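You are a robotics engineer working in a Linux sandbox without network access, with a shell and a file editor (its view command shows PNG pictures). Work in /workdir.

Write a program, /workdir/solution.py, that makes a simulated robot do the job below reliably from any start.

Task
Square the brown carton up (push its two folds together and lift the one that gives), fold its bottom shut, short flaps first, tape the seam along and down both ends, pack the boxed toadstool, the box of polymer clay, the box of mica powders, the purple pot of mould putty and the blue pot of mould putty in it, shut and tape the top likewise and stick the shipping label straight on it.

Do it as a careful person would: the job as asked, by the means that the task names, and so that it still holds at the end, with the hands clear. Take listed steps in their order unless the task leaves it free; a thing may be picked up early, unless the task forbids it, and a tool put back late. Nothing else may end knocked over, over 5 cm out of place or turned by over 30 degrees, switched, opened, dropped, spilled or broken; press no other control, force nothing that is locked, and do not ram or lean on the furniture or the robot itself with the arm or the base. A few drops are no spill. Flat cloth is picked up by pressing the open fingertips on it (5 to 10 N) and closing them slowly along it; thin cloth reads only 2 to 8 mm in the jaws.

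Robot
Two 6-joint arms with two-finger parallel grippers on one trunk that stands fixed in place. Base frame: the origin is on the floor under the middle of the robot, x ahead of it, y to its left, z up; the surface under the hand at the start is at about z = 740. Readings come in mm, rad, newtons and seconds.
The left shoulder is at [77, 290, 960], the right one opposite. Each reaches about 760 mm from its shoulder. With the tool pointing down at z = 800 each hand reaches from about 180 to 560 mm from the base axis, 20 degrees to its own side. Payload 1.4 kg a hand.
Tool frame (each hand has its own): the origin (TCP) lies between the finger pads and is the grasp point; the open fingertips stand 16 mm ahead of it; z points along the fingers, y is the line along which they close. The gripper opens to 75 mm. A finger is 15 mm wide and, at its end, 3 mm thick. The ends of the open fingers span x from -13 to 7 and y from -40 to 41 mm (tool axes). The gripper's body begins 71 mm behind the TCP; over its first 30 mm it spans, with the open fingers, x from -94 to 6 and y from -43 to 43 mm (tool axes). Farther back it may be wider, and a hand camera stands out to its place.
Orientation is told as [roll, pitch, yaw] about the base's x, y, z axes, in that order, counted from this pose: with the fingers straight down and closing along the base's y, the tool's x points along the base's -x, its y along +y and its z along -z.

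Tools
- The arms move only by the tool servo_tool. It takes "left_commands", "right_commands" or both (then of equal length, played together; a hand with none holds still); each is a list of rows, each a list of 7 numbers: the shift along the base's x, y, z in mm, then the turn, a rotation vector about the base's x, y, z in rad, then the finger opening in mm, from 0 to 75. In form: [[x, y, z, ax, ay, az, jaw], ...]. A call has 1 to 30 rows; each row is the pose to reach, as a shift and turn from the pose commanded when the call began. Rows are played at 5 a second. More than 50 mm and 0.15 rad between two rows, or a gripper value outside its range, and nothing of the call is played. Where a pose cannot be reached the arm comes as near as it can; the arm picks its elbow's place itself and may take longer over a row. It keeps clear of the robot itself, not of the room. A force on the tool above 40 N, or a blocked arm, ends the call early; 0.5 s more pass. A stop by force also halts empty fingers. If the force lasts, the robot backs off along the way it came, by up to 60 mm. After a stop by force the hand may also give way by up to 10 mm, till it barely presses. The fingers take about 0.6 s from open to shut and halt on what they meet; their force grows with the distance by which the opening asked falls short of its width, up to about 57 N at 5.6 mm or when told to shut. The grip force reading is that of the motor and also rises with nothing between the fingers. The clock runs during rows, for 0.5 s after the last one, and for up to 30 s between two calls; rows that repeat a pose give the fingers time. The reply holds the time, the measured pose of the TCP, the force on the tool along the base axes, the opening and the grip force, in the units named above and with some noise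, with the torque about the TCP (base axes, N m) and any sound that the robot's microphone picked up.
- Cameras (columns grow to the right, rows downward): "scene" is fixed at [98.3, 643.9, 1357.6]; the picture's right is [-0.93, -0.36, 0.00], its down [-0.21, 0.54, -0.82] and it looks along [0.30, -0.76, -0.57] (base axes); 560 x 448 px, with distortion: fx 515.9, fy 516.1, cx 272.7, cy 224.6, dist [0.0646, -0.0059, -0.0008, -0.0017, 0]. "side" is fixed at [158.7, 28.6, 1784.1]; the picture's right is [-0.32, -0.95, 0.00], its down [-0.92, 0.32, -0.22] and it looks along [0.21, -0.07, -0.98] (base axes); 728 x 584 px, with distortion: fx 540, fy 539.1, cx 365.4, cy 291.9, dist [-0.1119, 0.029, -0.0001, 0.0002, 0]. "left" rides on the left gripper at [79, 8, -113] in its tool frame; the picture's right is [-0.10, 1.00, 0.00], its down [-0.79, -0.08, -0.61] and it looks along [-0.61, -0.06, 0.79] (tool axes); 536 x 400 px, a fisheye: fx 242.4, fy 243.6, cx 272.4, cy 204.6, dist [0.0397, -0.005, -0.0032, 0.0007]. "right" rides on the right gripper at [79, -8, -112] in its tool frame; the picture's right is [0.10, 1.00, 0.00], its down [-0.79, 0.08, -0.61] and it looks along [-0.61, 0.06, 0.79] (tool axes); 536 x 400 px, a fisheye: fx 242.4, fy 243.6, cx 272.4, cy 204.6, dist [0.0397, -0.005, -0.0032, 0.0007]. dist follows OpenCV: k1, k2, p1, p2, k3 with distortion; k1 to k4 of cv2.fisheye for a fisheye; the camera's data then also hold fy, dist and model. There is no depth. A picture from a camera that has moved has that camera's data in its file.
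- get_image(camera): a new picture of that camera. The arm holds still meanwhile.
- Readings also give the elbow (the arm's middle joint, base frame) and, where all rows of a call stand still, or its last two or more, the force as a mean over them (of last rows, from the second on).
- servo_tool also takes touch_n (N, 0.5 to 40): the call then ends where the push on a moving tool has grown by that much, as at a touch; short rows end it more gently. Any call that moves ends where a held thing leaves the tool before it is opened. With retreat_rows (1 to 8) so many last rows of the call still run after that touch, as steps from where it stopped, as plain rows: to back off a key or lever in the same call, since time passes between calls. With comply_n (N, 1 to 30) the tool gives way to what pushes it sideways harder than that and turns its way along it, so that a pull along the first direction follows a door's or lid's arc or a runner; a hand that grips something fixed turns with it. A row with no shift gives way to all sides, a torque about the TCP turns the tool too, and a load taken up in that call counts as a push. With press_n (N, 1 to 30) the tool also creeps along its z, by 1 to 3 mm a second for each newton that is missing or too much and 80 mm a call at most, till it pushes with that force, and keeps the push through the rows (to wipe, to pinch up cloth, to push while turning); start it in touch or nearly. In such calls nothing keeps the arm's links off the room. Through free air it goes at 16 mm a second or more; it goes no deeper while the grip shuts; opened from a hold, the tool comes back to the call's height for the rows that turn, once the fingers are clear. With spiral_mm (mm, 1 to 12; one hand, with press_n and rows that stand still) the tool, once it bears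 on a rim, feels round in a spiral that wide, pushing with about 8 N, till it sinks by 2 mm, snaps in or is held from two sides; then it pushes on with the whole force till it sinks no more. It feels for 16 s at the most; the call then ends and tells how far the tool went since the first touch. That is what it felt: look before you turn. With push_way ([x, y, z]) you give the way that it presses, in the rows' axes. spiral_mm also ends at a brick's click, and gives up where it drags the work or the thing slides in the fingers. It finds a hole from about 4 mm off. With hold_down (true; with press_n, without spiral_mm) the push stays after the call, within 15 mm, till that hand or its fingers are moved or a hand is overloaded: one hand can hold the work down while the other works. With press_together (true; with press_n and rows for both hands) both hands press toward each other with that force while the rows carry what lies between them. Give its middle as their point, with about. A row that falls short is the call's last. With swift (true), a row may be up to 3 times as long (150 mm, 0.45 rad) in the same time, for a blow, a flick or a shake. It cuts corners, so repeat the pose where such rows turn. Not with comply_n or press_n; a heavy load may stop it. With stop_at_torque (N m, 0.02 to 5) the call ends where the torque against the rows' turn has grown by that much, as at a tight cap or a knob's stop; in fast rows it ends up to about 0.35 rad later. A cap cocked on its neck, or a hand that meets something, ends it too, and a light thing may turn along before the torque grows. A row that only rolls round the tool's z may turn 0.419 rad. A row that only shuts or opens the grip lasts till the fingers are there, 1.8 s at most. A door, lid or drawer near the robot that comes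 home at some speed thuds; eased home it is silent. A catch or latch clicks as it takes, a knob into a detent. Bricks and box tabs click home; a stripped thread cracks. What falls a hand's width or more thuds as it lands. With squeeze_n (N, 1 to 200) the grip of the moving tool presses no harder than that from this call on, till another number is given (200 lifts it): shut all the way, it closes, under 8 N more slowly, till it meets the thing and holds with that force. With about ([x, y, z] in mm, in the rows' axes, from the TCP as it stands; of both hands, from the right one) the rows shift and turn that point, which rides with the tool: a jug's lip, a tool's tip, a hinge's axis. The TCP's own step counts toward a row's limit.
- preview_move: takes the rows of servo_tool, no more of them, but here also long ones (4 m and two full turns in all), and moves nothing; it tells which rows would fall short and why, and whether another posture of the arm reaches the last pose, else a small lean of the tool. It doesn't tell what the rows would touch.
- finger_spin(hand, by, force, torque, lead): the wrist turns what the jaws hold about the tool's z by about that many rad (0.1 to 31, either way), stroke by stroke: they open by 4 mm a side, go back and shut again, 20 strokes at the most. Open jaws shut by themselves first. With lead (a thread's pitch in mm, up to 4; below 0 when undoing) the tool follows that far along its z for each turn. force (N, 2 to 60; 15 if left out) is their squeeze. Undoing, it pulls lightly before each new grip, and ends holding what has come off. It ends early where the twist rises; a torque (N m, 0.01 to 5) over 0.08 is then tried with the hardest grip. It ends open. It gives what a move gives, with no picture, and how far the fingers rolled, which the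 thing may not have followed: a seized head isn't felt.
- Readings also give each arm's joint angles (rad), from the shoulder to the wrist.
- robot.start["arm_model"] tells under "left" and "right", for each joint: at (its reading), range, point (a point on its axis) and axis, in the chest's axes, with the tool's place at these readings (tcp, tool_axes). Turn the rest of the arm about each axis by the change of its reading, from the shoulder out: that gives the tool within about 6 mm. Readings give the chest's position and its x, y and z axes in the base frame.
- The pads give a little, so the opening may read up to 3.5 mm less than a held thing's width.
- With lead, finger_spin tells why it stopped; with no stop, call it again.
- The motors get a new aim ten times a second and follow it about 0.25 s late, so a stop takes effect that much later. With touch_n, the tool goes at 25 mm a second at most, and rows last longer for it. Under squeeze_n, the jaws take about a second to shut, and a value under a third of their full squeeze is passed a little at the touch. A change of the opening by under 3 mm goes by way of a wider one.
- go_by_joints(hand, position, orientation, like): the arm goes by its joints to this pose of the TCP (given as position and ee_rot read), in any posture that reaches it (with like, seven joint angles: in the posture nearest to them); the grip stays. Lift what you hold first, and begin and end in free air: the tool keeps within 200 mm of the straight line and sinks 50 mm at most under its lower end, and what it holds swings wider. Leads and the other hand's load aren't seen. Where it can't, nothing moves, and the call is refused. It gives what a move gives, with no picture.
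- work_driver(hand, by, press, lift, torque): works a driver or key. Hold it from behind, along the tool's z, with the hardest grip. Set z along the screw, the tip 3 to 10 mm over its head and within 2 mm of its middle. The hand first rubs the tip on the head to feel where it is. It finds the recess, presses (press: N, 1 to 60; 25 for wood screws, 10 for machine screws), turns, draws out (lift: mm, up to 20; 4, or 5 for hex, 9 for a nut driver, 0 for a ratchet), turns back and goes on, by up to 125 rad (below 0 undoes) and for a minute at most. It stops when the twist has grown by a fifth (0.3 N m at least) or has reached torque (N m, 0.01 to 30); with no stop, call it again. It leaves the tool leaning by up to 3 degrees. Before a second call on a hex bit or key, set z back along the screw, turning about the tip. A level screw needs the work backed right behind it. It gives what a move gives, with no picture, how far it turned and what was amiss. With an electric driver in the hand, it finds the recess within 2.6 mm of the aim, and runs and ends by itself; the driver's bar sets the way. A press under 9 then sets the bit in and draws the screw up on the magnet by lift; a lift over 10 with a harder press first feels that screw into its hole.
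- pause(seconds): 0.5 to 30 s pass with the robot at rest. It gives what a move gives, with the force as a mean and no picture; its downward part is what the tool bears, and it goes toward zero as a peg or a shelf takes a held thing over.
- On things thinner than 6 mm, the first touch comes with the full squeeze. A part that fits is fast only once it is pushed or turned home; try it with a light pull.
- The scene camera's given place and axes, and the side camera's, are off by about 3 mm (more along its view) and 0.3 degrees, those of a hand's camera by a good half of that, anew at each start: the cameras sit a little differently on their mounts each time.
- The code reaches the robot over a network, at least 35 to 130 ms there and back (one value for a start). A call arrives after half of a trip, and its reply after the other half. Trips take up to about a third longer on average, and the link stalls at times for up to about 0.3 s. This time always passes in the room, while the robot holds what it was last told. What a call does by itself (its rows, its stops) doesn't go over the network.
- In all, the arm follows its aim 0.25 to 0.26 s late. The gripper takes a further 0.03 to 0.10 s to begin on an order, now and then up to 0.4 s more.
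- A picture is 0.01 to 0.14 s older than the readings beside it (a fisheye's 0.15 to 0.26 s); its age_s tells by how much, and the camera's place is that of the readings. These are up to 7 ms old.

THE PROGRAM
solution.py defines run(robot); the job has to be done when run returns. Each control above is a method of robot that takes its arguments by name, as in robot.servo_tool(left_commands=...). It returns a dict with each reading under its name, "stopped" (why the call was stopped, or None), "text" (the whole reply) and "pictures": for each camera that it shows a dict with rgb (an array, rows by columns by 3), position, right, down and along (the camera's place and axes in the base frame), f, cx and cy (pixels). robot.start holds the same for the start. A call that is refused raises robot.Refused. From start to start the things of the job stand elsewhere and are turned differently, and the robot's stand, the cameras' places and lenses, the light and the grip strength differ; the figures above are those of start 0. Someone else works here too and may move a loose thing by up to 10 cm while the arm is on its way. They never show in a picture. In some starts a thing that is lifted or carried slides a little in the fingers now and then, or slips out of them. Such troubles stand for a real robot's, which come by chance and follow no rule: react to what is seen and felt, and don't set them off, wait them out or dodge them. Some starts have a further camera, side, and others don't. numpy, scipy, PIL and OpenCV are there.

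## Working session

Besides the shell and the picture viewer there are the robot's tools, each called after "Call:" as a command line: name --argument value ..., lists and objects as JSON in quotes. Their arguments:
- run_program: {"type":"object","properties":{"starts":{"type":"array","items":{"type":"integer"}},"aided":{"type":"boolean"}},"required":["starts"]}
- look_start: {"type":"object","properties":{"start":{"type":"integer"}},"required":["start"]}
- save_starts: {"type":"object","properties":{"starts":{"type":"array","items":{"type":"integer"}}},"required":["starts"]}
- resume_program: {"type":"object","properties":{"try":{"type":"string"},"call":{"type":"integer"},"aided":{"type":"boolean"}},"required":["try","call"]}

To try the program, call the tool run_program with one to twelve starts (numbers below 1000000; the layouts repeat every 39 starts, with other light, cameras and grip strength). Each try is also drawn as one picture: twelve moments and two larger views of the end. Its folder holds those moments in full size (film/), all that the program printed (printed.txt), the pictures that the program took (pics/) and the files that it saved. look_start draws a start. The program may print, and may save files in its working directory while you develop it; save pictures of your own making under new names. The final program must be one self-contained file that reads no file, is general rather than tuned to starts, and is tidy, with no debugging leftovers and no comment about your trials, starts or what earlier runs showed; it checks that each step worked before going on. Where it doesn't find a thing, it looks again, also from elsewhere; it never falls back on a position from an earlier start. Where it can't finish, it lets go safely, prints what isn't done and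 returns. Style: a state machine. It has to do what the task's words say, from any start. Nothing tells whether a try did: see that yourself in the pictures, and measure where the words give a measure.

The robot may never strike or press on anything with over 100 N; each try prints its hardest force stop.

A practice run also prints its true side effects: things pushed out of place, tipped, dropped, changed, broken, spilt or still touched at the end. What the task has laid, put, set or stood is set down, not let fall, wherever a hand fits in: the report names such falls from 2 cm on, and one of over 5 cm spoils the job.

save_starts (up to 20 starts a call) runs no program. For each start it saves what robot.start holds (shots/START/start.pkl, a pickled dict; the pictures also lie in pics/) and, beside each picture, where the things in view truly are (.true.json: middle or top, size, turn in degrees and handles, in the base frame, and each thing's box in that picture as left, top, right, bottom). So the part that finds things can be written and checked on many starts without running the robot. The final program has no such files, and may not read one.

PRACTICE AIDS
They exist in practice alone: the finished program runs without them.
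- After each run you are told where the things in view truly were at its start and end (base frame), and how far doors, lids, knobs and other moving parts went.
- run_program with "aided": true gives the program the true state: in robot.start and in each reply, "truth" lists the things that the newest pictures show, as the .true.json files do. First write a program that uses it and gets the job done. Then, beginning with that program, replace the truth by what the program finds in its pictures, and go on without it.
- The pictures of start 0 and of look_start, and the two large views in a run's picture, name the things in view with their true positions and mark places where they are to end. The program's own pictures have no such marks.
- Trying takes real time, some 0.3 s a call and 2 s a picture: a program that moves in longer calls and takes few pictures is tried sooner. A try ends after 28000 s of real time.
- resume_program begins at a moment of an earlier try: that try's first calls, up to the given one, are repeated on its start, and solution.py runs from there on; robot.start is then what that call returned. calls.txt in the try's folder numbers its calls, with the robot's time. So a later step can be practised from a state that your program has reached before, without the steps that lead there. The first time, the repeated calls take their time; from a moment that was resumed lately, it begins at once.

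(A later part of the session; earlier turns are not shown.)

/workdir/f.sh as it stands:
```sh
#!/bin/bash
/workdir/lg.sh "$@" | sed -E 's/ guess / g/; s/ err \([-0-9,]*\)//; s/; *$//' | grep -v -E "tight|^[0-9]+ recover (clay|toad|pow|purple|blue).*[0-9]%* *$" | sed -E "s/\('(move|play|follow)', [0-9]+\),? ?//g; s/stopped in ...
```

```bash
cd /workdir && ./f.sh 087_start22 808 900; echo ------; ./f.sh 087_start23 275 340; echo -----; cat lg.sh; cat dev/debug.py | head -120
```

```text
CK 808 tape t=1342
113 confirm gun (485,-597,24) g(2,1,0,0) 199/236/0% 
114 see_load gun (597,-287,0) g(1,0,1,1) err - 58/97/0% 
  in hand [-0.7  0.1 -0.8] [ 0.6  0.1 -0.1]
115 roll-118,4,-5 bt=90 ft=90 lt=90 lw=88 rt=90 (511,-106,792|129,90) l(0,0,3)w34 r(4,2,1)w22 ripsnapriprip
116 roll-60,2,14 bt=90 ft=90 lt=90 lw=88 rt=90 (511,-106,792|129,90) l(1,0,3)w34 r(3,2,1)w22 riprip
117 roll95,0,12 bt=90 ft=90 lt=90 lw=88 rt=90 (511,-106,792|129,90) l(1,-1,5)w0 r(1,-2,1)w22 ripripriprip
118 roll115,2,8 bt=90 ft=90 lt=90 lw=88 rt=90 (511,-106,792|129,90) l(0,-1,5)w0 r(-3,8,-2)w22 
119 roll127,3,-10 bt=90 ft=90 lt=90 lw=88 rt=90 (511,-106,792|129,90) l(0,-1,5)w0 r(-2,8,-3)w22 
120 roll117,0,-63 bt=90 ft=90 lt=90 lw=88 rt=90 (511,-106,792|129,90) l(1,0,5)w0 r(0,0,-1)w22 ripsnaprip
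tape: an arm comes too near the robot itself
TROUBLE [('tape', 1912), ] right hand oand out of reachapproached as far as the arm can: row 12 (row 12: the arm would meet the other arm; short by 7.0 mm and 0.0 rad)
121 trouble bt=90 ft=90 lt=90 lw=88 rt=90 (511,-106,792|129,90) l(0,-1,0)w0 r(0,0,0)w22 
CK 849 recover t=1414
122 put lw=88 (511,-106,792|129,90) l(-2,-1,0)w75 r(-1,-1,3)w22 snap
123 find carton r270(451,-153,129)c88[90,90,90,90] g(0,1,0,-2,0,0,0,0) 197/214/0% 
124 recover gun (484,-599,24) g(3,2,0,0) 175/199/0% 
125 find carton r270(451,-153,129)c88[90,90,90,90] g(0,0,0,-1,0,0,0,0) 188/213/0% 
CK 886 take_label t=1472
126 find printer (702,-422,2) g(1,2,1,0) 387/418/0% 
  label 0.69 -30 21 1
127 confirm printer (702,-422,2) g(1,2,1,0) 257/283/0% 
128 peeled bt=90 ft=90 lt=90 lw=88 rt=90 (511,-106,792|129,90) l(0,1,-2)w75 r(0,1,-4)w0 
CK 906 lay_label t=1506
129 see_load label (469,-123,-1) g(-3,2,1,4) err - 140/146/1% 
  in hand [-0.8  1.2  0.1] [ 0.9  8.5 -1.2]
130 laid bt=90 ft=90 lt=90 lw=88 rt=90 (511,-106,792|129,90) l(0,1,-2)w75 r(0,0,12)w0 
131 out bt=90 ft=90 lt=90 lw=88 rt=90 (511,-107,792|129,90) l(-1,-2,7)w0 r(-1,0,1)w8 
132 find carton r270(451,-154,129)c88[90,90,90,90] g(0,1,0,-2,0,0,0,0) 168/214/0% 
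CK 931 smooth_label t=1542
133 smooth_label label (478,-136,128) g(-3,3,0,0) 209/213/0% 
134 rubbed bt=90 ft=90 lt=90 lw=88 rt=90 (513,-106,792|128,90) l(-1,1,-2)w74 r(-3,2,-5)w52 
135 find carton r270(452,-152,128)c88[90,90,90,90] g(-2,-1,1,-2,0,0,0,0) 172/213/0% 
CK 959 return_gun t=1620
136 confirm gun (484,-599,24) g(2,2,0,0) 169/212/0% 
137 put bt=90 ft=90 lt=90 lw=88 rt=90 (513,-106,792|128,90) l(0,1,-2)w74 r(0,0,4)w22 
138 confirm gun (479,-564,4) g(4,2,1,0) 174/208/0% 
CK 976 finish t=1646
CK 978 None t=1650
The job is done.
------
CK 275 tape t=437
29 confirm gun (312,-445,24) g(-1,0,0,0) 140/178/0% 
30 see_load gun (562,-238,0) g(3,2,0,1) err - 61/106/0% 
  in hand [-2.2 -1.7 -0.7] [-0.2 -0.4 -0. ]
31 roll-117,1,-1 lw=88 (349,-156,866|131,90) l(2,2,3)w34 r(1,1,4)w22 riprip
32 roll-57,-1,11 lw=88 (349,-156,866|131,90) l(2,2,4)w34 r(-3,1,-2)w22 rip
33 roll94,-1,9 lw=88 (349,-156,866|131,90) l(0,0,0)w0 r(1,-3,-2)w22 ripriprip
34 roll116,2,2 lw=88 (349,-156,866|131,90) l(0,0,0)w0 r(-3,8,-8)w22 
35 roll128,4,-11 lw=88 (349,-156,866|131,90) l(0,0,1)w0 r(-2,10,-3)w22 
36 roll116,0,-60 lw=88 (349,-156,866|131,90) l(0,0,0)w0 r(1,-2,2)w22 rip
tape: an arm comes too near the robot itself
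TROUBLE [('tape', 1912), ] right hand oand out of reachapproached as far as the arm can: row 15 (row 15: the arm would meet the other arm; short by 6.0 mm and 0.0 rad)
37 trouble lw=88 (349,-156,866|131,90) l(0,0,0)w0 r(0,0,0)w22 
CK 313 recover t=507
38 put  (351,-152,866|131,90) l(-2,-1,-1)w75 r(1,0,0)w22 snap
39 find carton r90(414,-103,131)c88[90,90,90,90] g(0,-1,0,1,0,0,0,0) 214/291/1% 
40 recover gun (311,-445,24) g(1,-1,-1,0) err - 111/165/0% 
42 find clay (366,221,0) g(0,0,0,0) err NONE 85/130/13% 
43 find clay (366,221,0) g(0,0,0,0) err NONE 92/130/14% 88/130/14% 47/131/26% 29/126/25% 
44 find clay (366,221,0) g(0,0,0,0) err NONE 96/142/12% 
45 find clay (366,221,0) g(0,0,0,0) 97/142/12% 97/142/12% 40/141/32% 31/137/25% 
50 find carton r90(414,-103,131)c88[90,90,90,90] g(0,2,0,1,0,0,0,0) 189/276/0% 
CK 375 turn_over t=608
51 confirm carton r90(414,-103,131)c88[90,90,90,90] g(0,2,-1,1,0,0,0,0) 140/199/0% 
52 find carton - g- err NONE 117/346/0% 
53 find carton r180(463,-65,129)c88[1,0,1,2] g(-53,-45,1,1,-1,0,-1,-2) 117/346/0% 130/363/1% 248/291/0% 
54 find carton r180(463,-65,129)c88[1,0,1,2] g(1,1,0,0,-1,0,-1,-2) 251/311/0% 
CK 404 stand_up t=671
55 confirm carton r180(463,-65,129)c88[1,0,1,1] g(1,0,0,0,-1,0,-1,-1) 222/239/0% 
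56 carried ft=-8 lw=88 (462,-59,793|131,88) l(0,1,0)w3 r(-1,-1,-1)w75 
57 find carton r270(411,-115,130)c88[1,0,-7,1] g(-1,5,0,0,-1,0,7,-1) err NONE 227/392/1% 
58 find carton r270(411,-115,130)c88[1,0,-7,1] g(-1,5,0,0,-1,0,7,-1) 227/392/1% 227/392/1% 123/331/7% 
CK 426 flare_flaps t=710
59 confirm carton r270(411,-115,130)c88[1,0,-7,1] g(0,0,0,-1,1,-2,1,-1) 204/375/1% 
60 confirm carton r270(410,-114,126)c88[1,0,-9,-6] g(1,0,4,-1,1,-2,-5,-8) 175/339/2% 
61 find carton r270(417,-114,130)c88[-16,-12,-9,-6] g(-6,-1,0,-1,2,-2,-5,-8) err NONE 259/453/1% 
62 find carton r270(417,-114,130)c88[-16,-12,-9,-6] g(-6,-1,0,-1,2,-2,-5,-8) 260/453/1% 262/453/1% 116/370/9% 
CK 455 pack t=763
box of polymer clay left 0.63 [ 483.6 -141.4  782. ] [ 0.7  0.  -0.7] [ 0.6 -0.4 -0.7]
63 confirm clay (366,221,0) g(0,0,1,0) 58/87/2% 
64 confirm carton r270(417,-114,130)c88[-16,-12,-9,-6] g(0,2,-1,-1,0,-2,1,-2) 129/202/0% 
65 see_load clay (489,-136,0) g(-2,0,-1,-3) err - 31/32/0% 
  in hand [2.1 0.2 2.9] [-0.5  0.8  0.6]
66 put ft=-9 lw=88 rt=-12 (470,-63,792|130,90) l(-1,-2,7)w53 r(-2,-1,-1)w75 
67 pack clay (485,-142,-45) g(-2,1,-5,1) 22/43/0% MOVED clay 7
68 find carton r270(418,-114,130)c88[-16,-12,-9,-6] g(-1,2,-1,-1,0,-2,1,-2) 281/440/1% 
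CK 491 pack t=817
boxed toadstool left 0.45 [ 430.6 -178.6  790. ] [ 0.1 -0.8 -0.6] [ 0.4 -0.7 -0.6]
69 confirm toadstool (277,253,-86) g(0,1,0,0) 73/89/0% 
70 confirm carton r270(418,-114,130)c88[-16,-12,-9,-6] g(-1,2,-1,0,0,0,1,-2) 166/223/0% 
71 see_load toadstool (424,-181,3) g(1,-1,-3,-4) err - 42/48/0% 
  in hand [-0.2  1.6  4. ] [-0.1  1.   3. ]
72 put bt=-6 lw=88 rt=-12 (471,-63,792|130,90) l(1,-3,7)w52 r(-2,-1,-1)w75 
73 pack toadstool (430,-183,-53) g(0,5,3,1) 13/23/0% MOVED toadstool 7+MOVED clay 4
74 find carton r270(414,-115,130)c88[-16,-12,-9,-6] g(3,3,-1,0,0,0,1,-2) 294/437/1% 
CK 527 pack t=870
box of mica powders right 0.47 [365.5 -96.1 780. ] [ 0.1  0.6 -0.8] [-0.4  0.4 -0.8]
75 confirm powders (523,55,-100) g(-1,0,-2,0) 47/74/0% 
76 confirm carton r270(414,-115,130)c88[-16,-12,-9,-6] g(1,1,0,-1,0,0,1,-2) 145/177/0% 
77 see_load powders (363,-97,1) g(-2,-7,-1,3) err - 18/40/0% 
  in hand [ 1.7  6.1 -2. ] [ 1.3 -2.3  1.6]
78 put bt=-6 lt=-16 lw=88 (467,-64,792|130,90) l(-1,1,0)w75 r(0,0,2)w34 
79 pack powders (359,-102,-48) g(6,7,-1,1) 25/32/0% MOVED powders 5
80 find carton r270(410,-118,132)c88[-16,-12,-9,-6] g(4,4,-2,-1,0,0,1,-2) 271/430/1% 
CK 562 pack t=919
purple pot of mould putty right 0.60 [389.  -41.2 790. ] [-0.5  0.6 -0.6] [-0.2  0.7 -0.7]
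81 confirm purple (225,140,0) g(-1,-1,0,0) 38/57/4% 
82 confirm carton r270(410,-118,132)c88[-16,-12,-9,-6] g(-1,1,-1,-1,0,0,-1,-2) 135/165/0% 
83 see_load purple (397,-41,0) g(2,0,0,4) err - 26/40/0% 
  in hand [-1.   1.1 -3.8] [-1.7  2.   0. ]
84 put ft=-9 lt=-16 lw=88 (462,-65,792|132,90) l(0,3,-1)w75 r(1,0,3)w54 
85 pack purple (397,-45,131) g(-9,5,0,1) 21/32/0% MOVED putty 7
86 find carton r270(410,-117,132)c88[-16,-12,-9,-6] g(-1,0,-1,-1,0,0,-1,-2) 287/421/0% 
CK 600 pack t=977
blue pot of mould putty left 0.90 [245.  55. 782.] [-0.1 -0.2 -1. ] [-0.1 -0.2 -1. ]
87 confirm blue (495,224,0) g(0,1,0,0) 46/71/5% 
88 put bt=-6 lt=-16 lw=88 rt=-12 (462,-64,792|132,90) l(-1,0,0)w52 r(0,-2,-2)w75 
89 pack blue (242,56,62) g(2,-2,0,0) 38/70/5% 
90 find carton r270(410,-117,132)c88[-16,-12,-9,-6] g(0,0,-1,-1,0,0,-1,-2) 285/425/1% 
CK 626 pack t=1016
blue pot of mould putty right 0.77 [432.8 -89.1 790. ] [-0.1  0.1 -1. ] [ 0.2  0.2 -1. ]
91 confirm blue (242,56,62) g(-1,0,0,0) err NONE 25/54/7% 
pack: the blue pot of mould putty has moved
TROUBLE [('pack', 2045), ('take', 1780), ('confirm', 1472)] 
92 trouble bt=-6 ft=-9 lt=-16 lw=88 (462,-64,792|132,90) l(-1,0,1)w75 r(0,-1,1)w75 
CK 634 recover t=1029
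93 find carton r270(410,-117,132)c88[-16,-12,-9,-6] g(0,1,-1,-1,0,0,-1,-2) 229/317/0% 
94 recover gun (311,-445,24) g(0,0,0,0) err - 66/83/0% 
96 find carton r270(410,-117,132)c88[-16,-12,-9,-6] g(0,1,0,0,0,0,1,-2) 288/416/1% 
CK 660 pack t=1057
blue pot of mould putty right 0.77 [432.9 -89.1 790. ] [-0.1  0.1 -1. ] [ 0.2  0.2 -1. ]
97 confirm blue (242,56,62) g(0,0,0,0) 27/53/4% 
98 confirm carton r270(410,-117,132)c88[-16,-12,-9,-6] g(0,1,-1,-1,0,0,-1,-2) 129/159/0% 
99 see_load blue (440,-93,0) g(-5,4,0,2) err - 27/47/0% 
  in hand [ 2.5 -1.8 -2.6] [ 1.1 -5.1 -0. ]
100 put ft=-9 lw=88 (462,-64,792|132,90) l(-1,0,1)w75 r(-1,-1,0)w54 MOVED putty2 55
101 pack blue (437,-90,131) g(-5,2,0,4) 32/44/0% MOVED putty2 10
102 find carton r270(410,-117,132)c88[-16,-12,-9,-6] g(0,1,-1,-1,0,0,-1,-2) 298/419/1% 
CK 699 fold_short_flap t=1115
103 confirm carton r270(410,-117,132)c88[-16,-12,-9,-6] g(-1,0,-1,-1,0,0,-1,-2) 297/411/0% 
104 bent lt=130 lw=88 rt=-12 (461,-65,792|133,90) l(6,-8,4)w0 r(2,-2,-1)w3 -22:-23/60/0.0+-6:-5/60/1.3+9:16/65/3.3+25:29/66/3.9+41:42/67/3.6+56:56/67/3.4+72:70/67/3.6+88:88/67/3.9+104:101/66
105 find carton r270(410,-119,133)c88[71,-12,-9,-6] g(-1,2,-2,1,5,0,-1,-2) 279/387/1% 
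CK 729 fold_short_flap t=1153
106 confirm carton r270(410,-119,133)c88[71,-12,-9,-6] g(0,1,-1,-1,-1,0,-1,-2) 271/338/0% 
107 bent bt=-8 lt=71 lw=88 rt=130 (462,-65,792|132,90) l(0,0,1)w3 r(-8,4,1)w0 -18:-18/59/0.0+-3:-3/56/1.2+12:15/59/3.2+27:29/60/4.2+43:43/59/4.1+58:59/60/4.0+74:80/60/3.9+89:96/61/3.3+105:10
108 find carton r270(411,-118,132)c88[71,70,-9,-7] g(0,-1,0,1,-1,6,-1,-1) 268/366/1% 
CK 759 fold_long_flaps t=1191
109 confirm carton r270(411,-118,132)c88[71,70,-9,-7] g(0,0,0,-1,-1,-2,1,-1) 163/226/1% 
110 far bt=-7 ft=60 lt=89 lw=88 rt=87 (462,-65,792|132,90) l(-1,-3,1)w3 r(-1,0,-1)w75 
111 near bt=28 ft=60 lt=89 lw=88 rt=87 (462,-65,792|132,90) l(-2,-7,1)w3 r(3,3,-1)w0 
112 near bt=90 ft=60 lt=90 lw=88 rt=90 (462,-65,792|132,90) l(0,-4,2)w3 r(1,-2,0)w0 
113 flat bt=90 ft=90 lt=90 lw=88 rt=90 (462,-65,792|132,90) l(4,-1,6)w0 r(0,-2,0)w0 22:24/58/0.0+35:34/56/0.5+49:44/56/2.2+62:59/55/4.4+76:79/58/5.2+90:85/59/5.1
114 find carton r270(410,-118,132)c88[88,88,47,53] g(1,0,0,-1,2,2,5,-1) 242/297/1% 
CK 795 press_long_flaps t=1252
115 confirm carton r270(410,-118,132)c88[88,88,47,53] g(0,0,0,-1,-2,-2,-1,1) 163/182/1% 
116 pressed bt=90 ft=90 lt=90 lw=88 rt=90 (462,-65,792|132,90) l(-1,0,2)w34 r(0,-1,-1)w75 
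117 confirm carton r270(410,-118,132)c88[90,90,90,90] g(0,0,0,-1,0,0,0,0) 128/153/0% 
CK 806 tape t=1265
118 confirm gun (313,-445,24) g(-2,1,1,0) 149/187/0% 
119 see_load gun (565,-245,0) g(1,1,0,0) err - 62/106/8% 
  in hand [-0.6 -1.   0. ] [ 0.  -0.1 -0.2]
120 roll-117,1,-7 bt=90 ft=90 lt=90 lw=88 rt=90 (462,-65,792|132,90) l(-1,0,4)w35 r(1,0,-2)w22 ripsnapriprip
121 roll-59,-1,10 bt=90 ft=90 lt=90 lw=88 rt=90 (462,-65,792|132,90) l(0,0,4)w35 r(-2,-1,-2)w22 riprip
122 roll95,-2,10 bt=90 ft=90 lt=90 lw=88 rt=90 (462,-65,792|132,90) l(1,0,5)w0 r(-1,-3,-2)w22 ripripriprip
123 roll114,2,4 bt=90 ft=90 lt=90 lw=88 rt=90 (462,-65,792|132,90) l(1,0,5)w0 r(-3,7,-6)w22 
124 roll129,4,-11 bt=90 ft=90 lt=90 lw=88 rt=90 (462,-65,792|132,90) l(1,0,5)w0 r(-3,10,-4)w22 
125 roll117,2,-58 bt=90 ft=90 lt=90 lw=88 rt=90 (462,-65,792|132,90) l(2,1,5)w0 r(2,1,3)w22 ripripsnaprip
126 put bt=90 ft=90 lt=90 lw=88 rt=90 (462,-65,792|132,90) l(1,0,1)w0 r(0,-1,2)w22 snap
127 confirm gun (311,-447,25) g(1,2,-1,0) 149/186/0% 
128 find carton r270(410,-118,132)c88[90,90,90,90] g(1,0,0,0,0,0,0,0) 234/272/0% 
CK 867 take_label t=1378
129 find printer (529,-334,0) g(0,0,0,0) 394/402/2% 
  label 0.22 -25 25 1
130 confirm printer (529,-334,0) g(0,0,0,0) 190/210/2% 
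131 peeled bt=90 ft=90 lt=90 lw=88 rt=90 (462,-65,792|132,90) l(1,0,-2)w75 r(0,-2,-2)w0 
CK 886 lay_label t=1408
132 see_load label (426,-91,0) g(-3,5,1,0) err - 140/156/2% 
  in hand [-1.6 -1.3  4.2] [ 0.2  9.  -1.3]
133 laid bt=90 ft=90 lt=90 lw=88 rt=90 (463,-65,792|132,90) l(1,1,-2)w75 r(-1,-1,7)w0 
134 out bt=90 ft=90 lt=90 lw=88 rt=90 (463,-65,792|132,90) l(-3,-1,-5)w0 r(1,-1,-2)w9 
135 find carton r270(411,-118,132)c88[90,90,90,90] g(-1,-1,0,-1,0,0,0,0) 217/272/0% 
CK 913 smooth_label t=1450
136 smooth_label label (434,-99,132) g(-1,3,0,-1) 264/264/0% 
137 rubbed bt=90 ft=90 lt=90 lw=88 rt=90 (463,-65,792|131,90) l(-4,1,-2)w75 r(-3,2,-4)w52 
138 find carton r270(411,-117,131)c88[90,90,90,90] g(0,-1,1,-1,0,0,0,0) 231/271/0% 
CK 944 return_gun t=1534
139 confirm gun (311,-447,25) g(0,0,0,0) 107/158/0% 
140 put bt=90 ft=90 lt=90 lw=88 rt=90 (463,-65,792|131,90) l(-4,-2,0)w75 r(0,-1,0)w22 
141 confirm gun (361,-417,6) g(-4,2,0,0) 115/166/0% 
CK 961 finish t=1559
CK 963 None t=1564
The job is done.
-----
#!/bin/bash
# lg.sh run_start fromCK toCK
sed -n "/^CK $2 /,/^CK $3 /p" /workdir/runs/$1/log.txt | sed -E 's/(bb|fb|lb|rb)=90 //g; s/ err \([-0-9,]*\)/&/; s/the commanded pose is now the measured one//' | cut -c1-${W:-230}
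import pickle, time, sys, base64, zlib, io
np.set_printoptions(precision=1,suppress=True,linewidth=200)
TRUTH={}; HEARD=[]; JOB=[None]; COUNT=[0]; DRY=False; CAMS=('scene',); SUPPORT=[]; SCORES={}; HYBRID=False; FRESH={}; LINES=[]
_print=print
def print(*a):
    if DRY: return _print(*a)
    with open('log.txt','a') as f: _print(*a,file=f)
def note(rig,reply,rows):
    if max(r[2] for r in rows)>.9: HEARD.append('strain %.2f'%max(r[2] for r in rows)); DRY and print(HEARD.pop(),sys._getframe(3).f_code.co_name,sys._getframe(3).f_lineno)
    HEARD.extend(l[7:] if l.startswith('heard') else l[:12]+l[-130:] for l in reply['text'].split('\n') if l.startswith(('heard','right hand','left hand','stopped')))
LIM=False
def rated(arm,score,R,points,turns,jaw,blocks,touched):
    if score<.3 and LIM:
        P=np.reshape(points,(-1,3))
        for p,M in zip(P,np.broadcast_to(turns@R,(len(P),3,3))): print('   z',M[:,2],'slack %.2f'%arm.slack(arm.angles(p,M)),len(blocks)); limits(arm,p,M,jaw,blocks+list(touched))
    if score<.3: print('  tight',sys._getframe(2).f_code.co_name,sys._getframe(2).f_lineno,arm.side,'%.2f'%score)
def upd(r):
    seen={}
    for t in r.get('truth',[]):
        n=t['name'].replace('brown carton ','')
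        if n in seen and 'pot' in n: n+='2'
        seen[n]=t
    for n in ('right wall','back wall'):
        if n in seen and 'left wall' not in seen: seen['left wall']={'now':seen[n]['now'] if n[0]=='r' else 180-seen[n]['now']}
    for n,t in seen.items():
        if n.startswith(('box','pot','leaflet','label printer')) and 'centre' in t and t['centre'][2]<900:
            W=TRUTH.setdefault('where',{}).setdefault(n.rstrip('2'),[]); d=min([norm(vec(*t['centre'])-w) for w in W],default=0)
            if not W or d>3: W.append(vec(*t['centre']))
            if 3<d<70: HEARD.append('MOVED %s %d'%(n.split()[-1],d))
    TRUTH.update(seen); FRESH.update(seen); return seen
def gauge(t):
    a,b=TRUTH.get('gauge',{'g':(t,t)})['g']; p=b.at((t.origin-a.origin)@a.axes)
    return replace(t,x=p[0],y=p[1],heading=t.heading+b.heading-a.heading)
def truly(guess,T=FRESH):
    if DRY: return guess
    if isinstance(guess,Gun) and 'red tape gun' in T and guess.level==TABLE:
        g=T['red tape gun']; p=vec(*g['centre'])+turn(Z,g['yaw'])@vec(37,9,0); return gauge(Gun(p[0],p[1],g['yaw']))
    if isinstance(guess,Printer) and 'shipping label' in T:
        l=T['shipping label']; return gauge(Printer(*l['centre'][:2],l['yaw']+90))
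    if isinstance(guess,Label) and 'shipping label' in T:
        l=T['shipping label']; return gauge(Label(*l['centre'][:2],l['yaw']+90,l['centre'][2]))
    if isinstance(guess,Flat) and 'brown carton' in T:
        c=T['brown carton']; m=vec(*c['centre'])-turn(Z,c['yaw']+180)@X*75; return gauge(Flat(m[0],m[1],(c['yaw']+180)%360))
    if isinstance(guess,Carton) and 'brown carton' in TRUTH:
        T=TRUTH; c=T['brown carton']; k=replace(guess,x=0,y=0,heading=(c['yaw']+180)%360,corner=T['left wall']['now'])
        if abs(c['tilt']-min(k.roll,360-k.roll))>10: return None
        m=vec(*c['centre'])+76.5*k.across*(-1 if k.roll>=180 else 1)
        end=' top flap' if k.roll>=180 else ' bottom flap'; names=('left','right')+(('front','back') if k.roll>=180 else ('back','front'))
        return gauge(replace(k,x=m[0],y=m[1],**{s:T.get(n+end,{'now':0})['now'] for s,n in zip(SIDES,names)}))
    if isinstance(guess,Item):
        c=[gauge(replace(guess,x=t['centre'][0],y=t['centre'][1],heading=guess.heading if guess.round else t['yaw'],level=t['centre'][2]-t['size'][2]/2)) for n,t in T.items() if 'size' in t and n.rstrip('2') in guess.name]
        return min(c,key=lambda t:norm(t.origin-guess.origin)) if c else None
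def delta(a,b):
    if not(a and b): return '-'
    v=[a.x-b.x,a.y-b.y,(a.heading-b.heading+90)%180-90]+([getattr(a,k)-getattr(b,k) for k in('corner',*SIDES)] if isinstance(a,Carton) and isinstance(b,Carton) else [a.level-b.level])
    return '('+','.join('%d'%round(x) for x in v)+')'
def show(k):
    return '%s%d(%d,%d,%d)c%d[%d,%d,%d,%d]'%('r',*np.round([k.roll,k.x,k.y,k.heading,k.corner,k.left,k.right,k.far,k.near])) if isinstance(k,Carton) else '(%d,%d,%d)'%(k.x,k.y,k.heading) if k else '-'
def heard():
    s='+'.join(HEARD).replace(', ',''); HEARD.clear(); return '' if DRY else s
def surveyed(job,views,support):
    open('survey.pkl','wb').write(pack_state((job,[v.raw for v in views],TRUTH),1))
    TRUTH.pop('gauge',0); t=truly(job.carton,TRUTH)
    if t: TRUTH['gauge']={'g':(t,job.carton)}
    print('survey',show(job.carton),delta(job.carton,t),'%.2f'%(support[:,0]/support[:,1].clip(1)).min(),*[delta(k,truly(k,TRUTH)) for k in job.things()[1:]],heard()); print('  ',*LINES); LINES.clear()
_View=View.__init__
def _init(s,camera,rgb,q,balls): _View(s,camera,rgb,q,balls); s.raw=(camera,rgb,q,balls)
View.__init__=_init
_look=Eyes.look
RENDER=False
def look(s,*a,**k): FRESH.clear(); return [] if DRY and not RENDER else _look(s,*a,**k)
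Eyes.look=look
_locate=locate
def locate(guesses,views,scenery=(),share=.5,**k):
    thing=guesses[0]
    if DRY and not RENDER: return thing
    if len(views)>8:
        SUPPORT.clear(); got=_locate(guesses,views,scenery,share,**k); LINES.append(SUPPORT[0]); return got
    t=truly(thing) if not k else None; SUPPORT.clear()
    got=_locate(guesses,views,scenery,share,**k)
    if got and not k and type(got)!=type(thing) or isinstance(got,Carton) and got.roll!=thing.roll: t=truly(got)
    open(f'v{COUNT[0]:03d}.pkl','wb').write(pack_state(dict(guess=thing,truth=t,got=got,k=k,scenery=scenery,views=[v.raw for v in views]),1))
    f=sys._getframe(1)
    while f.f_code.co_name in('see','<genexpr>','<listcomp>'): f=f.f_back
    print(COUNT[0],f.f_code.co_name,thing.name.split()[-1 if 'pot' not in thing.name else 0],show(t or got),'guess',delta(thing,t or got),'err',delta(got,t) if got else 'NONE',*SUPPORT,heard()); COUNT[0]+=1
    return got
def snap(job,tag,cams=None,save=False):
    if DRY: return {}
    FRESH.clear()
    for c in cams or CAMS:
        r=job.rig.robot.get_image(camera=c)
        cv2.imwrite(f's{COUNT[0]:03d}_{tag.rstrip("0123456789,-")}_{c}.png',r['pictures'][c]['rgb'][...,::-1])
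    seen=FRESH; c=seen.get('brown carton')
    print(COUNT[0],tag,' '.join('%s=%.0f'%(''.join(w[0] for w in n.split()[:2]),t['now']) for n,t in sorted(seen.items()) if abs(t.get('now',0))>2.5 and n not in('back wall','right wall')), ('(%d,%d,%d|%d,%d)'%(*c['centre'],c['yaw']+180,c['tilt'])) if c else '', *['%s(%d,%d,%d)w%.0f'%(a.side[0],*np.round(a.pose()[0]-a.p),a.width) for a in job.rig.arms],heard())
    COUNT[0]+=1
    return seen
class Counted:
    def __init__(s,robot,n,first):
        s._r=robot; s.n=n; s.start={**first,**robot.start}; s.Refused=robot.Refused; s.time=0
    def __getattr__(s,k):
        f=getattr(s._r,k)
        def g(*a,**kw):
            r=f(*a,**kw); s.n+=1; s.time=r.get('time',s.time)
            if k=='get_image': upd(r)
            return r
        return g
def pack_state(o,level=6):
    class P(pickle.Pickler):
        def persistent_id(s,x):
            if isinstance(x,Counted): return 'robot'
            if isinstance(x,type) and x.__module__==Job.__module__: return x.__name__
    b=io.BytesIO(); P(b).dump(o); return zlib.compress(b.getvalue(),level)
def unpack_state(data,robot=None):
    class U(pickle.Unpickler):
        def persistent_load(s,k): return robot if k=='robot' else globals()[k]
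    return U(io.BytesIO(zlib.decompress(data))).load()
def checkpoint(job,name):
    n=job.rig.robot.n; print('CK',n,name,'t=%d'%job.rig.robot.time)
    if not DRY: open(f'ck_{n}.pkl','wb').write(pack_state((job,name,n,TRUTH,COUNT[0])))
def begin(robot):
```

```bash
cd /workdir && cat src/20_arm.py
```

```text
# ---------------------------------------------------------------- the arms

TIP, PAD = vec(-3, 0, 16), vec(-3, 0, 4)
FULL_SQUEEZE = 200
# The hand as balls (x, y, z, radius) in the tool frame; a finger's y counts from its inner face.
FINGER = np.array([(-8, 2, 14, 2), (2, 2, 14, 2), (0, 3, 0, 4), (-1, 5, -15, 5), (-4, 8, -32, 8), (-8, 12, -54, 12),
                   (-20, 3, 1, 4), (-33, 4, -13, 5), (-46, 6, -28, 7), (-62, 10, -44, 10), (-83, 12, -57, 12),
                   (-18, 6, -20, 7), (-25, 10, -40, 10), (-45, 12, -55, 12)], float)
PALM = np.array([(x, y, -76, 12) for x in (-83, -58, -32, -6) for y in (-30, 30)]
                + [(-83, 0, -76, 12), (-6, 0, -76, 12), (-88, 0, -97, 12), (-45, 0, -105, 29), (-45, 0, -140, 29),
                   (-44, 0, -170, 29), (84, 8, -119, 16)] + [(x, 3 + x / 14, -121, 7) for x in range(-6, 66, 11)], float)
# What a hand carries: the thing as it lay, the point and the tool's axes of the grip in the thing's frame, and in the
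# tool frame its mass (kg), where that acts, and its shape as balls.
Load = namedtuple("Load", "thing point axes mass middle balls", defaults=(None, None, None, 0.0, TIP, np.zeros((0, 4))))


class Arm:
    """One soft arm: its calibration, its shape, and the pose that it was last sent to."""
    FRICTION = vec(4, 10, 9, 7, 8, 7) / 1000
    STIFFNESS = vec(80, 80, 80, 10, 10, 10)
    FLEX = vec(0, 0.9, 0.9, 4.6, 4, 4) / 1000
    PLAY = vec(2.5, 0.6, 0.3, 0.3, 1.3, 1) / 1000
    idle = astray = False
    berth = 0

    def __init__(self, start, side):
        self.side = side
        self.chain = self.nominal = Chain(start, side)
        self.sign, self.base = self.chain.sign, self.chain.base
        self.aside = vec(310, 470 * self.sign, 1080), turn(Z, 35 * self.sign) @ turn(Y, -40) @ DOWN
        self.offset, self.way = np.zeros(6), np.zeros(6)
        self.load, self.point = Load(), TIP
        self.read(start)
        self.jaw, self.sent = self.width, self.read_pose
        self.rest_where_it_is()

    def read(self, reply):
        s = self.side
        self.q = np.array(reply[s + "_joint angles"])[Chain.JOINTS]
        self.read_pose = (np.array(reply[s + "_position"]),
                          Rotation.from_euler("xyz", reply[s + "_ee_rot"]).as_matrix() @ DOWN)
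        self.force = np.array(reply[s + "_contact_force"])
        self.width = reply[s + "_grip_width"]

    def rest_where_it_is(self):
        self.push = NO_PUSH
        self.aim = self.true_angles()
        self.p, self.R = self.pose()

    def calibrate(self, error):
        """Takes over the offsets of the six joints and the errors of the base."""
        self.aim = self.aim + error[:6] - self.offset
        self.offset, self.chain = error[:6], self.nominal.moved(error[6:])
        self.p, self.R = self.pose(self.aim)

    def torques(self, q, push):
        """Joint torques (N m) from the arm's own weight, and from its load and from what it pushes on."""
        p, R, o, axes = self.chain.forward(q)
        middles = np.array([(o[1] + o[2]) / 2, (o[2] + o[3]) / 2, (o[3] + o[4]) / 2, o[5], p + R @ vec(-44, 0, -100),
                            p + R @ self.load.middle, p + R @ self.point])
        forces = np.vstack([np.outer([1.3, 1.0, 0.45, 0.4, 0.6, self.load.mass], -9.8 * Z), -push])
        each = (np.cross(middles[:, None] - o, forces[:, None]) * axes).sum(-1) / 1000
        return np.tril(each[:5], 1).sum(0), each[5:].sum(0)

    def true_angles(self):
        return self.q + self.offset + self.FLEX * sum(self.torques(self.q, self.push)) - self.PLAY * self.way

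    def pose(self, q=None):
        """Where the steered point truly is, and the tool's axes."""
        p, R = self.chain.forward(self.true_angles() if q is None else q)[:2]
        return p + R @ self.point, R

    def lag(self):
        return self.p - self.pose()[0]

    def steer(self, point):
        """Make this point of the tool frame the one that waypoints refer to."""
        self.p, self.point = self.p + self.R @ (point - self.point), point

    def steer_upper_tip(self, R, jaw):
        """Steers the fingertip that is foremost when the hand leans out to its own side."""
        self.steer(vec(5 if R[2, 0] < -0.02 else -3, -self.sign * (jaw / 2 + 3), 16))

    def carry(self, thing, point, axes):
        """From now on a thing is in the hand; the steered point and the tool's axes are given in the thing's frame."""
        balls = np.column_stack([self.point + (thing.balls[:, :3] - point) @ axes, thing.balls[:, 3]])
        self.load = Load(thing, point, axes, thing.mass, self.point + (thing.balance - point) @ axes, balls)

    def held(self):
        """The thing in the hand, as it hangs there."""
        p, R = self.pose()
        posture = R @ self.load.axes.T
        x, y, level = p - posture @ self.load.point
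        return replace(self.load.thing, x=x, y=y, heading=0, level=level, posture=posture)

    def angles(self, p, R):
        return self.chain.inverse(p - R @ self.point, R)

    def slack(self, q):
        return self.chain.slack(q - self.offset)

    def eased(self, p, R):
        """The tool's axes, tilted no more than it takes to reach a place."""
        return NUDGES[np.minimum(self.slack(self.angles(p, NUDGES @ R)), 0).argmax()] @ R

    def strain(self, q, push):
        """How far a push bends the arm; from 1 on, the robot takes it for blocked at the end of a call."""
        p, R = self.chain.forward(np.array([q, q - self.torques(q, push)[1] / self.STIFFNESS]))[:2]
        return max(norm(p[0] - p[1]) / 100, norm(rotvec(R[0] @ R[1].T)) / 0.3)

    def command(self, q, push):
        """The pose to send so that the arm truly comes to these angles and pushes there with that force."""
        self.way = np.clip(self.way + (q - self.aim) / 0.004, -1, 1)
        self.aim = q
        own, outer = self.torques(q, push)
        q = q - self.offset - self.FLEX * (own + outer) + (self.FRICTION + self.PLAY) * self.way - outer / self.STIFFNESS
        return self.nominal.forward(np.clip(q, self.chain.low - 0.02, self.chain.high + 0.02))[:2]

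    def hand_balls(self, jaw):
        finger = FINGER + vec(0, jaw / 2, 0, 0)
        return np.vstack([finger, finger * vec(1, -1, 1, 1), PALM * vec(1, self.sign, 1, 1), self.load.balls])

    def balls(self, q=None, jaw=None):
        """Centres and radii of balls that fill the hand, its load and the arm."""
        p, R, o, axes = self.chain.forward(self.aim if q is None else q)
        hand = self.hand_balls(self.width if jaw is None else jaw)
        shoulder, elbow, pitch, wrist = np.moveaxis(o[..., 1:5, :], -2, 0)
        side = self.sign * axes[..., 4, :]
        crank = elbow + 0.24 * np.cross(pitch - elbow, axes[..., 2, :])
        limb = ([(wrist + 62 * side, 39), ((wrist + pitch) / 2 + 35 * side, 38), (pitch, 42), (elbow, 72)]
                + [(crank + t * (pitch - crank), 60 - 28 * t) for t in (0, 0.2, 0.4, 0.6, 0.8)]
                + [(shoulder + t * (elbow - shoulder), 56) for t in (0.55, 0.78)])
        centres = np.concatenate([p[..., None, :] + hand[:, :3] @ np.swapaxes(R, -1, -2),
                                  np.stack([c for c, _ in limb], -2)], -2)
        return centres, np.r_[hand[:, 3], [r for _, r in limb]]

    def swept(self, poses):
        """The balls of several poses together."""
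        return all_of(self.balls(self.angles(p, R)) for p, R in poses)

    def room_wanted(self):
        """The gap that each ball should keep: little at the fingertips, whose place is best known."""
        hand = self.hand_balls(0)
        return np.r_[np.clip(0.15 * norm(hand[:, :3] - self.point), 3, 16), np.full(11, 22)]

    def rate(self, points, axes, jaw, blocks, touched=(), others=None):
        """Rates strokes, given as points (T, 3) or (N, T, 3) and tool axes (N, T, 3, 3): 1 is roomy, 0 just possible.

        The balls at the steered point may meet the touched blocks. others are the other arm's balls."""
        q = self.angles(points, axes)
        score = self.slack(q).min(-1) / 0.25
        able = np.flatnonzero(score > 0)
        score[score <= 0] -= 100
        if len(able):
            centres, radii = self.balls(q[able], jaw)
            wanted = self.room_wanted()
            gap = gaps(centres, radii, blocks)
            far = wanted > 3
            gap[..., far] = np.minimum(gap[..., far], gaps(centres[..., far, :], radii[far], touched))
            if others is not None:
                gap = np.minimum(gap, gaps_between(centres, radii, *others) - np.maximum(wanted, 12) - self.berth * far)
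            score[able] = np.minimum(score[able], (gap / wanted).min((-1, -2)))
        return np.minimum(score, 0.9 + 0.1 * score)

    def route(self, goal, jaw, blocks, others):
        """Joint angles to pass on the way to a goal so that the arm keeps clear; None if there are none."""
        start, steps = self.aim, np.linspace(0, 1, 9)[:, None]
        weights = vec(450, 450, 400, 260, 200, 120)

        def gap(q):
            centres, radii = self.balls(q, jaw)
            return np.minimum(gaps(centres, radii, blocks), gaps_between(centres, radii, *others) - 20 - self.berth)

        at_ends = gap(np.array([start, goal]))

        def cost(vias):
            nodes = np.concatenate([np.tile(start, (len(vias), 1, 1)), vias, np.tile(goal, (len(vias), 1, 1))], 1)
            legs = np.diff(nodes, axis=1)
            q = (nodes[:, :-1, None] + steps * legs[:, :, None]).reshape(len(vias), -1, 6)
            wanted = np.minimum(at_ends[0] + 0.1 * norm((q - start) * weights)[..., None] - 2,
                                at_ends[1] + 0.1 * norm((q - goal) * weights)[..., None] - 2)
            lack = np.maximum(np.minimum(wanted, 28) - gap(q), 0).max(-1)
            wrist = self.chain.forward(q)[2][..., 4, :] - self.base
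            overhead = np.maximum(np.maximum(150 - norm(wrist[..., :2]), wrist[..., 2] - 370), 0)
            return norm(legs * weights).sum(-1) + 60 * lack.max(-1) + (10 * lack + 5 * overhead).sum(-1), lack.max(-1)

        best = np.array([(2 * start + goal) / 3, (start + 2 * goal) / 3])
        (least,), (lack,) = cost(best[None])
        ends = [self.pose(q) for q in (start, goal)]
        for attempt, spread in enumerate((110, 80, 50, 30, 20, 150, 60, 30, 15)):
            if lack < 1 or (attempt == 5 and lack < 12):
                break
            vias = best + RANDOM.normal(size=(50, 2, 6)) * spread / weights * (RANDOM.random((50, 2, 1)) < 0.8)
            if attempt == 0:
                raised = [[self.angles(p + up * Z - back * R[:, 2], R) for p, R in ends]
                          for up in (0, 50, 100, 160, 230) for back in (0, 60, 130)]
                vias = np.concatenate([vias, raised])
            vias = np.clip(vias, self.chain.low + self.offset + vec(0, 0, 0.25, 0.1, 0.2, 0.1), self.chain.high + self.offset - 0.15)
            costs, lacks = cost(vias)
            k = costs.argmin()
            if costs[k] < least:
                best, least, lack = vias[k], costs[k], lacks[k]
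        return [*best, goal] if lack < 24 else None


class Rig:
    """Both arms, moved together."""

    def __init__(self, robot):
        self.robot, self.heard, self.squeeze = robot, "", FULL_SQUEEZE
        self.left, self.right = self.arms = [Arm(robot.start, s) for s in ("left", "right")]

    def other(self, arm):
        return self.right if arm is self.left else self.left

    def take(self, reply):
        for arm in self.arms:
            arm.read(reply)
        self.heard += "".join(line for line in reply["text"].splitlines() if line.startswith("heard"))
        return reply

    def wait(self, seconds):
        self.take(self.robot.pause(seconds=seconds))

    def move(self, paths, speed=100, spin=0.5):
        """Straight moves. paths maps arms to waypoints (place, axes, jaw, push); what is None or left out stays."""
        rows = {arm: [] for arm in paths}
        last = {arm: (arm.p, arm.R, arm.jaw, arm.push) for arm in paths}
        for i in range(max(map(len, paths.values()))):
            goals, count = {}, 1
            for arm, path in paths.items():
                given = tuple(path[min(i, len(path) - 1)]) + (None,) * 4
                goal = goals[arm] = [old if new is None else new for old, new in zip(last[arm], given)]
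                goal[1] = arm.eased(*goal[:2])
                if i >= len(path) - 1:
                    goal[3] = goal[3] / max(1, arm.strain(arm.angles(*goal[:2]), goal[3]) / 0.85)
                count = max(count, math.ceil(5 * max(norm(goal[0] - last[arm][0]) / speed,
                                                     norm(rotvec(goal[1] @ last[arm][1].T)) / spin,
                                                     norm(goal[3] - last[arm][3]) / 6)))
            for arm, (p, R, jaw, push) in goals.items():
                p0, R0, jaw0, push0 = last[arm]
                for t in np.arange(1, count + 1) / count:
                    q = arm.angles(p0 + t * (p - p0), rot(t * rotvec(R @ R0.T)) @ R0)
                    if arm.slack(q) < -0.08:
                        raise Trouble(f"the {arm.side} hand cannot reach {p.round()}")
                    rows[arm].append((q, jaw0 + t * (jaw - jaw0), push0 + t * (push - push0)))
            last = goals
        self.play(rows)

    def follow(self, arm, route, jaw, speed):
        """Takes an arm through a list of joint angles."""
        rows, q0, speed = [], arm.aim, speed / (1 + arm.load.mass)
        for q in route:
            count = math.ceil(5 * max(norm(arm.pose(q)[0] - arm.pose(q0)[0]) / speed, norm(q - q0) * 250 / speed, 0.1))
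            rows += [(q0 + t * (q - q0), jaw if rows else arm.jaw, NO_PUSH) for t in np.arange(1, count + 1) / count]
            q0 = q
        self.play({arm: rows})

    def play(self, rows):
        """Plays rows (joint angles, jaw, push), cut into calls that the robot accepts."""
        arms = list(rows)
        queue = list(zip(*[[arm.command(q, push) + (arm.strain(q, push), jaw) for q, jaw, push in rows[arm]]
                           for arm in arms]))
        for arm in arms:
            q, arm.jaw, arm.push = rows[arm][-1]
            (arm.p, arm.R), arm.idle = arm.pose(q), False
        fine, before = [], [arm.sent for arm in arms]
        while queue:
            steps = [(row[0] - p, rotvec(row[1] @ R.T)) for row, (p, R) in zip(queue[0], before)]
            if any(norm(shift) > 48 or norm(twist) > 0.14 for shift, twist in steps):
                queue.insert(0, [(p + shift / 2, rot(twist / 2) @ R, *row[2:])
                                 for (shift, twist), (p, R), row in zip(steps, before, queue[0])])
            else:
                fine.append(queue.pop(0))
                before = [row[:2] for row in fine[-1]]
        while fine:
            count = next((i for i, pair in enumerate(fine) if i == 30
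                          or any(norm(rotvec(row[1] @ arm.sent[1].T)) > 1.2 for row, arm in zip(pair, arms))), len(fine))
            if count < len(fine):
                count = next((i for i in range(count, 0, -1) if all(row[2] < 0.8 for row in fine[i - 1])), count)
            batch, fine = fine[:count], fine[count:]
            reply = self.take(self.robot.servo_tool(squeeze_n=self.squeeze, **{
                arm.side + "_commands": [np.r_[p - arm.sent[0], rotvec(R @ arm.sent[1].T), np.clip(jaw, 0, 75)].tolist()
                                         for p, R, _, jaw in column] for arm, column in zip(arms, zip(*batch))}))
            for arm, row in zip(arms, batch[-1]):
                arm.sent = row[:2]
            note(self, reply, batch[-1])  # DEBUG
            if reply["stopped"] or "out of reach" in reply["text"]:
                for arm in self.arms:
                    arm.sent, arm.astray = arm.read_pose, True
                    arm.rest_where_it_is()
                self.resync()
                if "would meet" in reply["text"]:
                    raise Crowded("an arm comes too near the robot itself")
                raise Trouble(reply["stopped"] or "a pose is out of reach")

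    def resync(self):
        """After a call that fell short, makes the poses reached the commanded ones; in tight places that has to wait."""
        for arm in self.arms:
            if arm.astray:
                reply, pose = self.take(self.robot.pause(seconds=0.5)), arm.read_pose
                with suppress(self.robot.Refused):
                    self.take(self.robot.go_by_joints(hand=arm.side, **{
                        name: list(reply[f"{arm.side}_{reading}"])
                        for name, reading in (("position", "position"), ("orientation", "ee_rot"), ("like", "joint angles"))}))
                    arm.sent, arm.astray = pose, False
                arm.rest_where_it_is()
```

```bash
cd /workdir; ls runs/087_start23 | grep -v -E '^(v|s)[0-9]|^ck_' ; ls runs/087_start23/film; cat runs/087_start29/log.txt | cut -c1-400 | head -30; grep -h -o -E "heard.*" runs/087_start23/calls.txt | sort | uniq -c | head; sed -n 300,320p runs/087_start23/calls.txt | cut -c1-200
```

```text
calls.txt
film
film.png
log.txt
pics
printed.txt
solution.py
survey.pkl
00_0s.png
01_554s.png
02_896s.png
03_1058s.png
04_1179s.png
05_1240s.png
06_1301s.png
07_1330s.png
08_1409s.png
09_1450s.png
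10_1534s.png
11_1564s.png
survey: not everything is to be seen
TROUBLE [('survey', 1439)]  615/709/0% 1505/1596/0% 791/927/0% 354/492/6% 302/379/0% 357/512/0% 354/545/1% 170/360/4%
0 trouble  (505,-165,742|90,0) l(0,1,3)w75 r(0,1,-1)w75 
CK 79 recover t=113
CK 83 survey t=127
survey: not everything is to be seen
TROUBLE [('survey', 1439)]  622/720/0% 1716/1848/0% 764/909/0% 334/458/4% 337/434/0% 385/568/0% 343/540/2% 184/361/6%
1 trouble  (505,-165,742|90,0) l(-1,0,2)w75 r(0,0,0)w75 
CK 159 recover t=233
CK 163 survey t=249
survey: not everything is to be seen
TROUBLE [('survey', 1439)]  625/728/0% 1731/1845/0% 755/906/0% 340/455/3% 343/437/0% 389/569/0% 349/538/2% 182/358/6%
2 trouble  (505,-165,742|90,0) l(0,0,3)w75 r(-1,1,-1)w75 
CK 241 recover t=362
CK 245 survey t=375
CK 245 None t=375
Not done: squaring the carton, shutting and taping the bottom, packing the box of polymer clay, packing the boxed toadstool, packing the box of mica powders, packing the purple pot of mould putty, packing the blue pot of mould putty, shutting and taping the top, sticking the label on
300 493.0 s servo_tool
301 493.0 s get_image
302 494.4 s servo_tool
303 494.5 s get_image
304 496.1 s servo_tool
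305 496.1 s get_image
306 499.6 s servo_tool
307 499.6 s get_image
308 503.3 s servo_tool
309 504.3 s pause
310 505.1 s go_by_joints
311 506.2 s pause
312 507.0 s go_by_joints
313 507.0 s get_image
314 508.2 s pause
315 509.8 s servo_tool
316 511.6 s servo_tool
317 513.2 s servo_tool
318 515.8 s servo_tool
319 518.8 s servo_tool
320 520.1 s servo_tool
```

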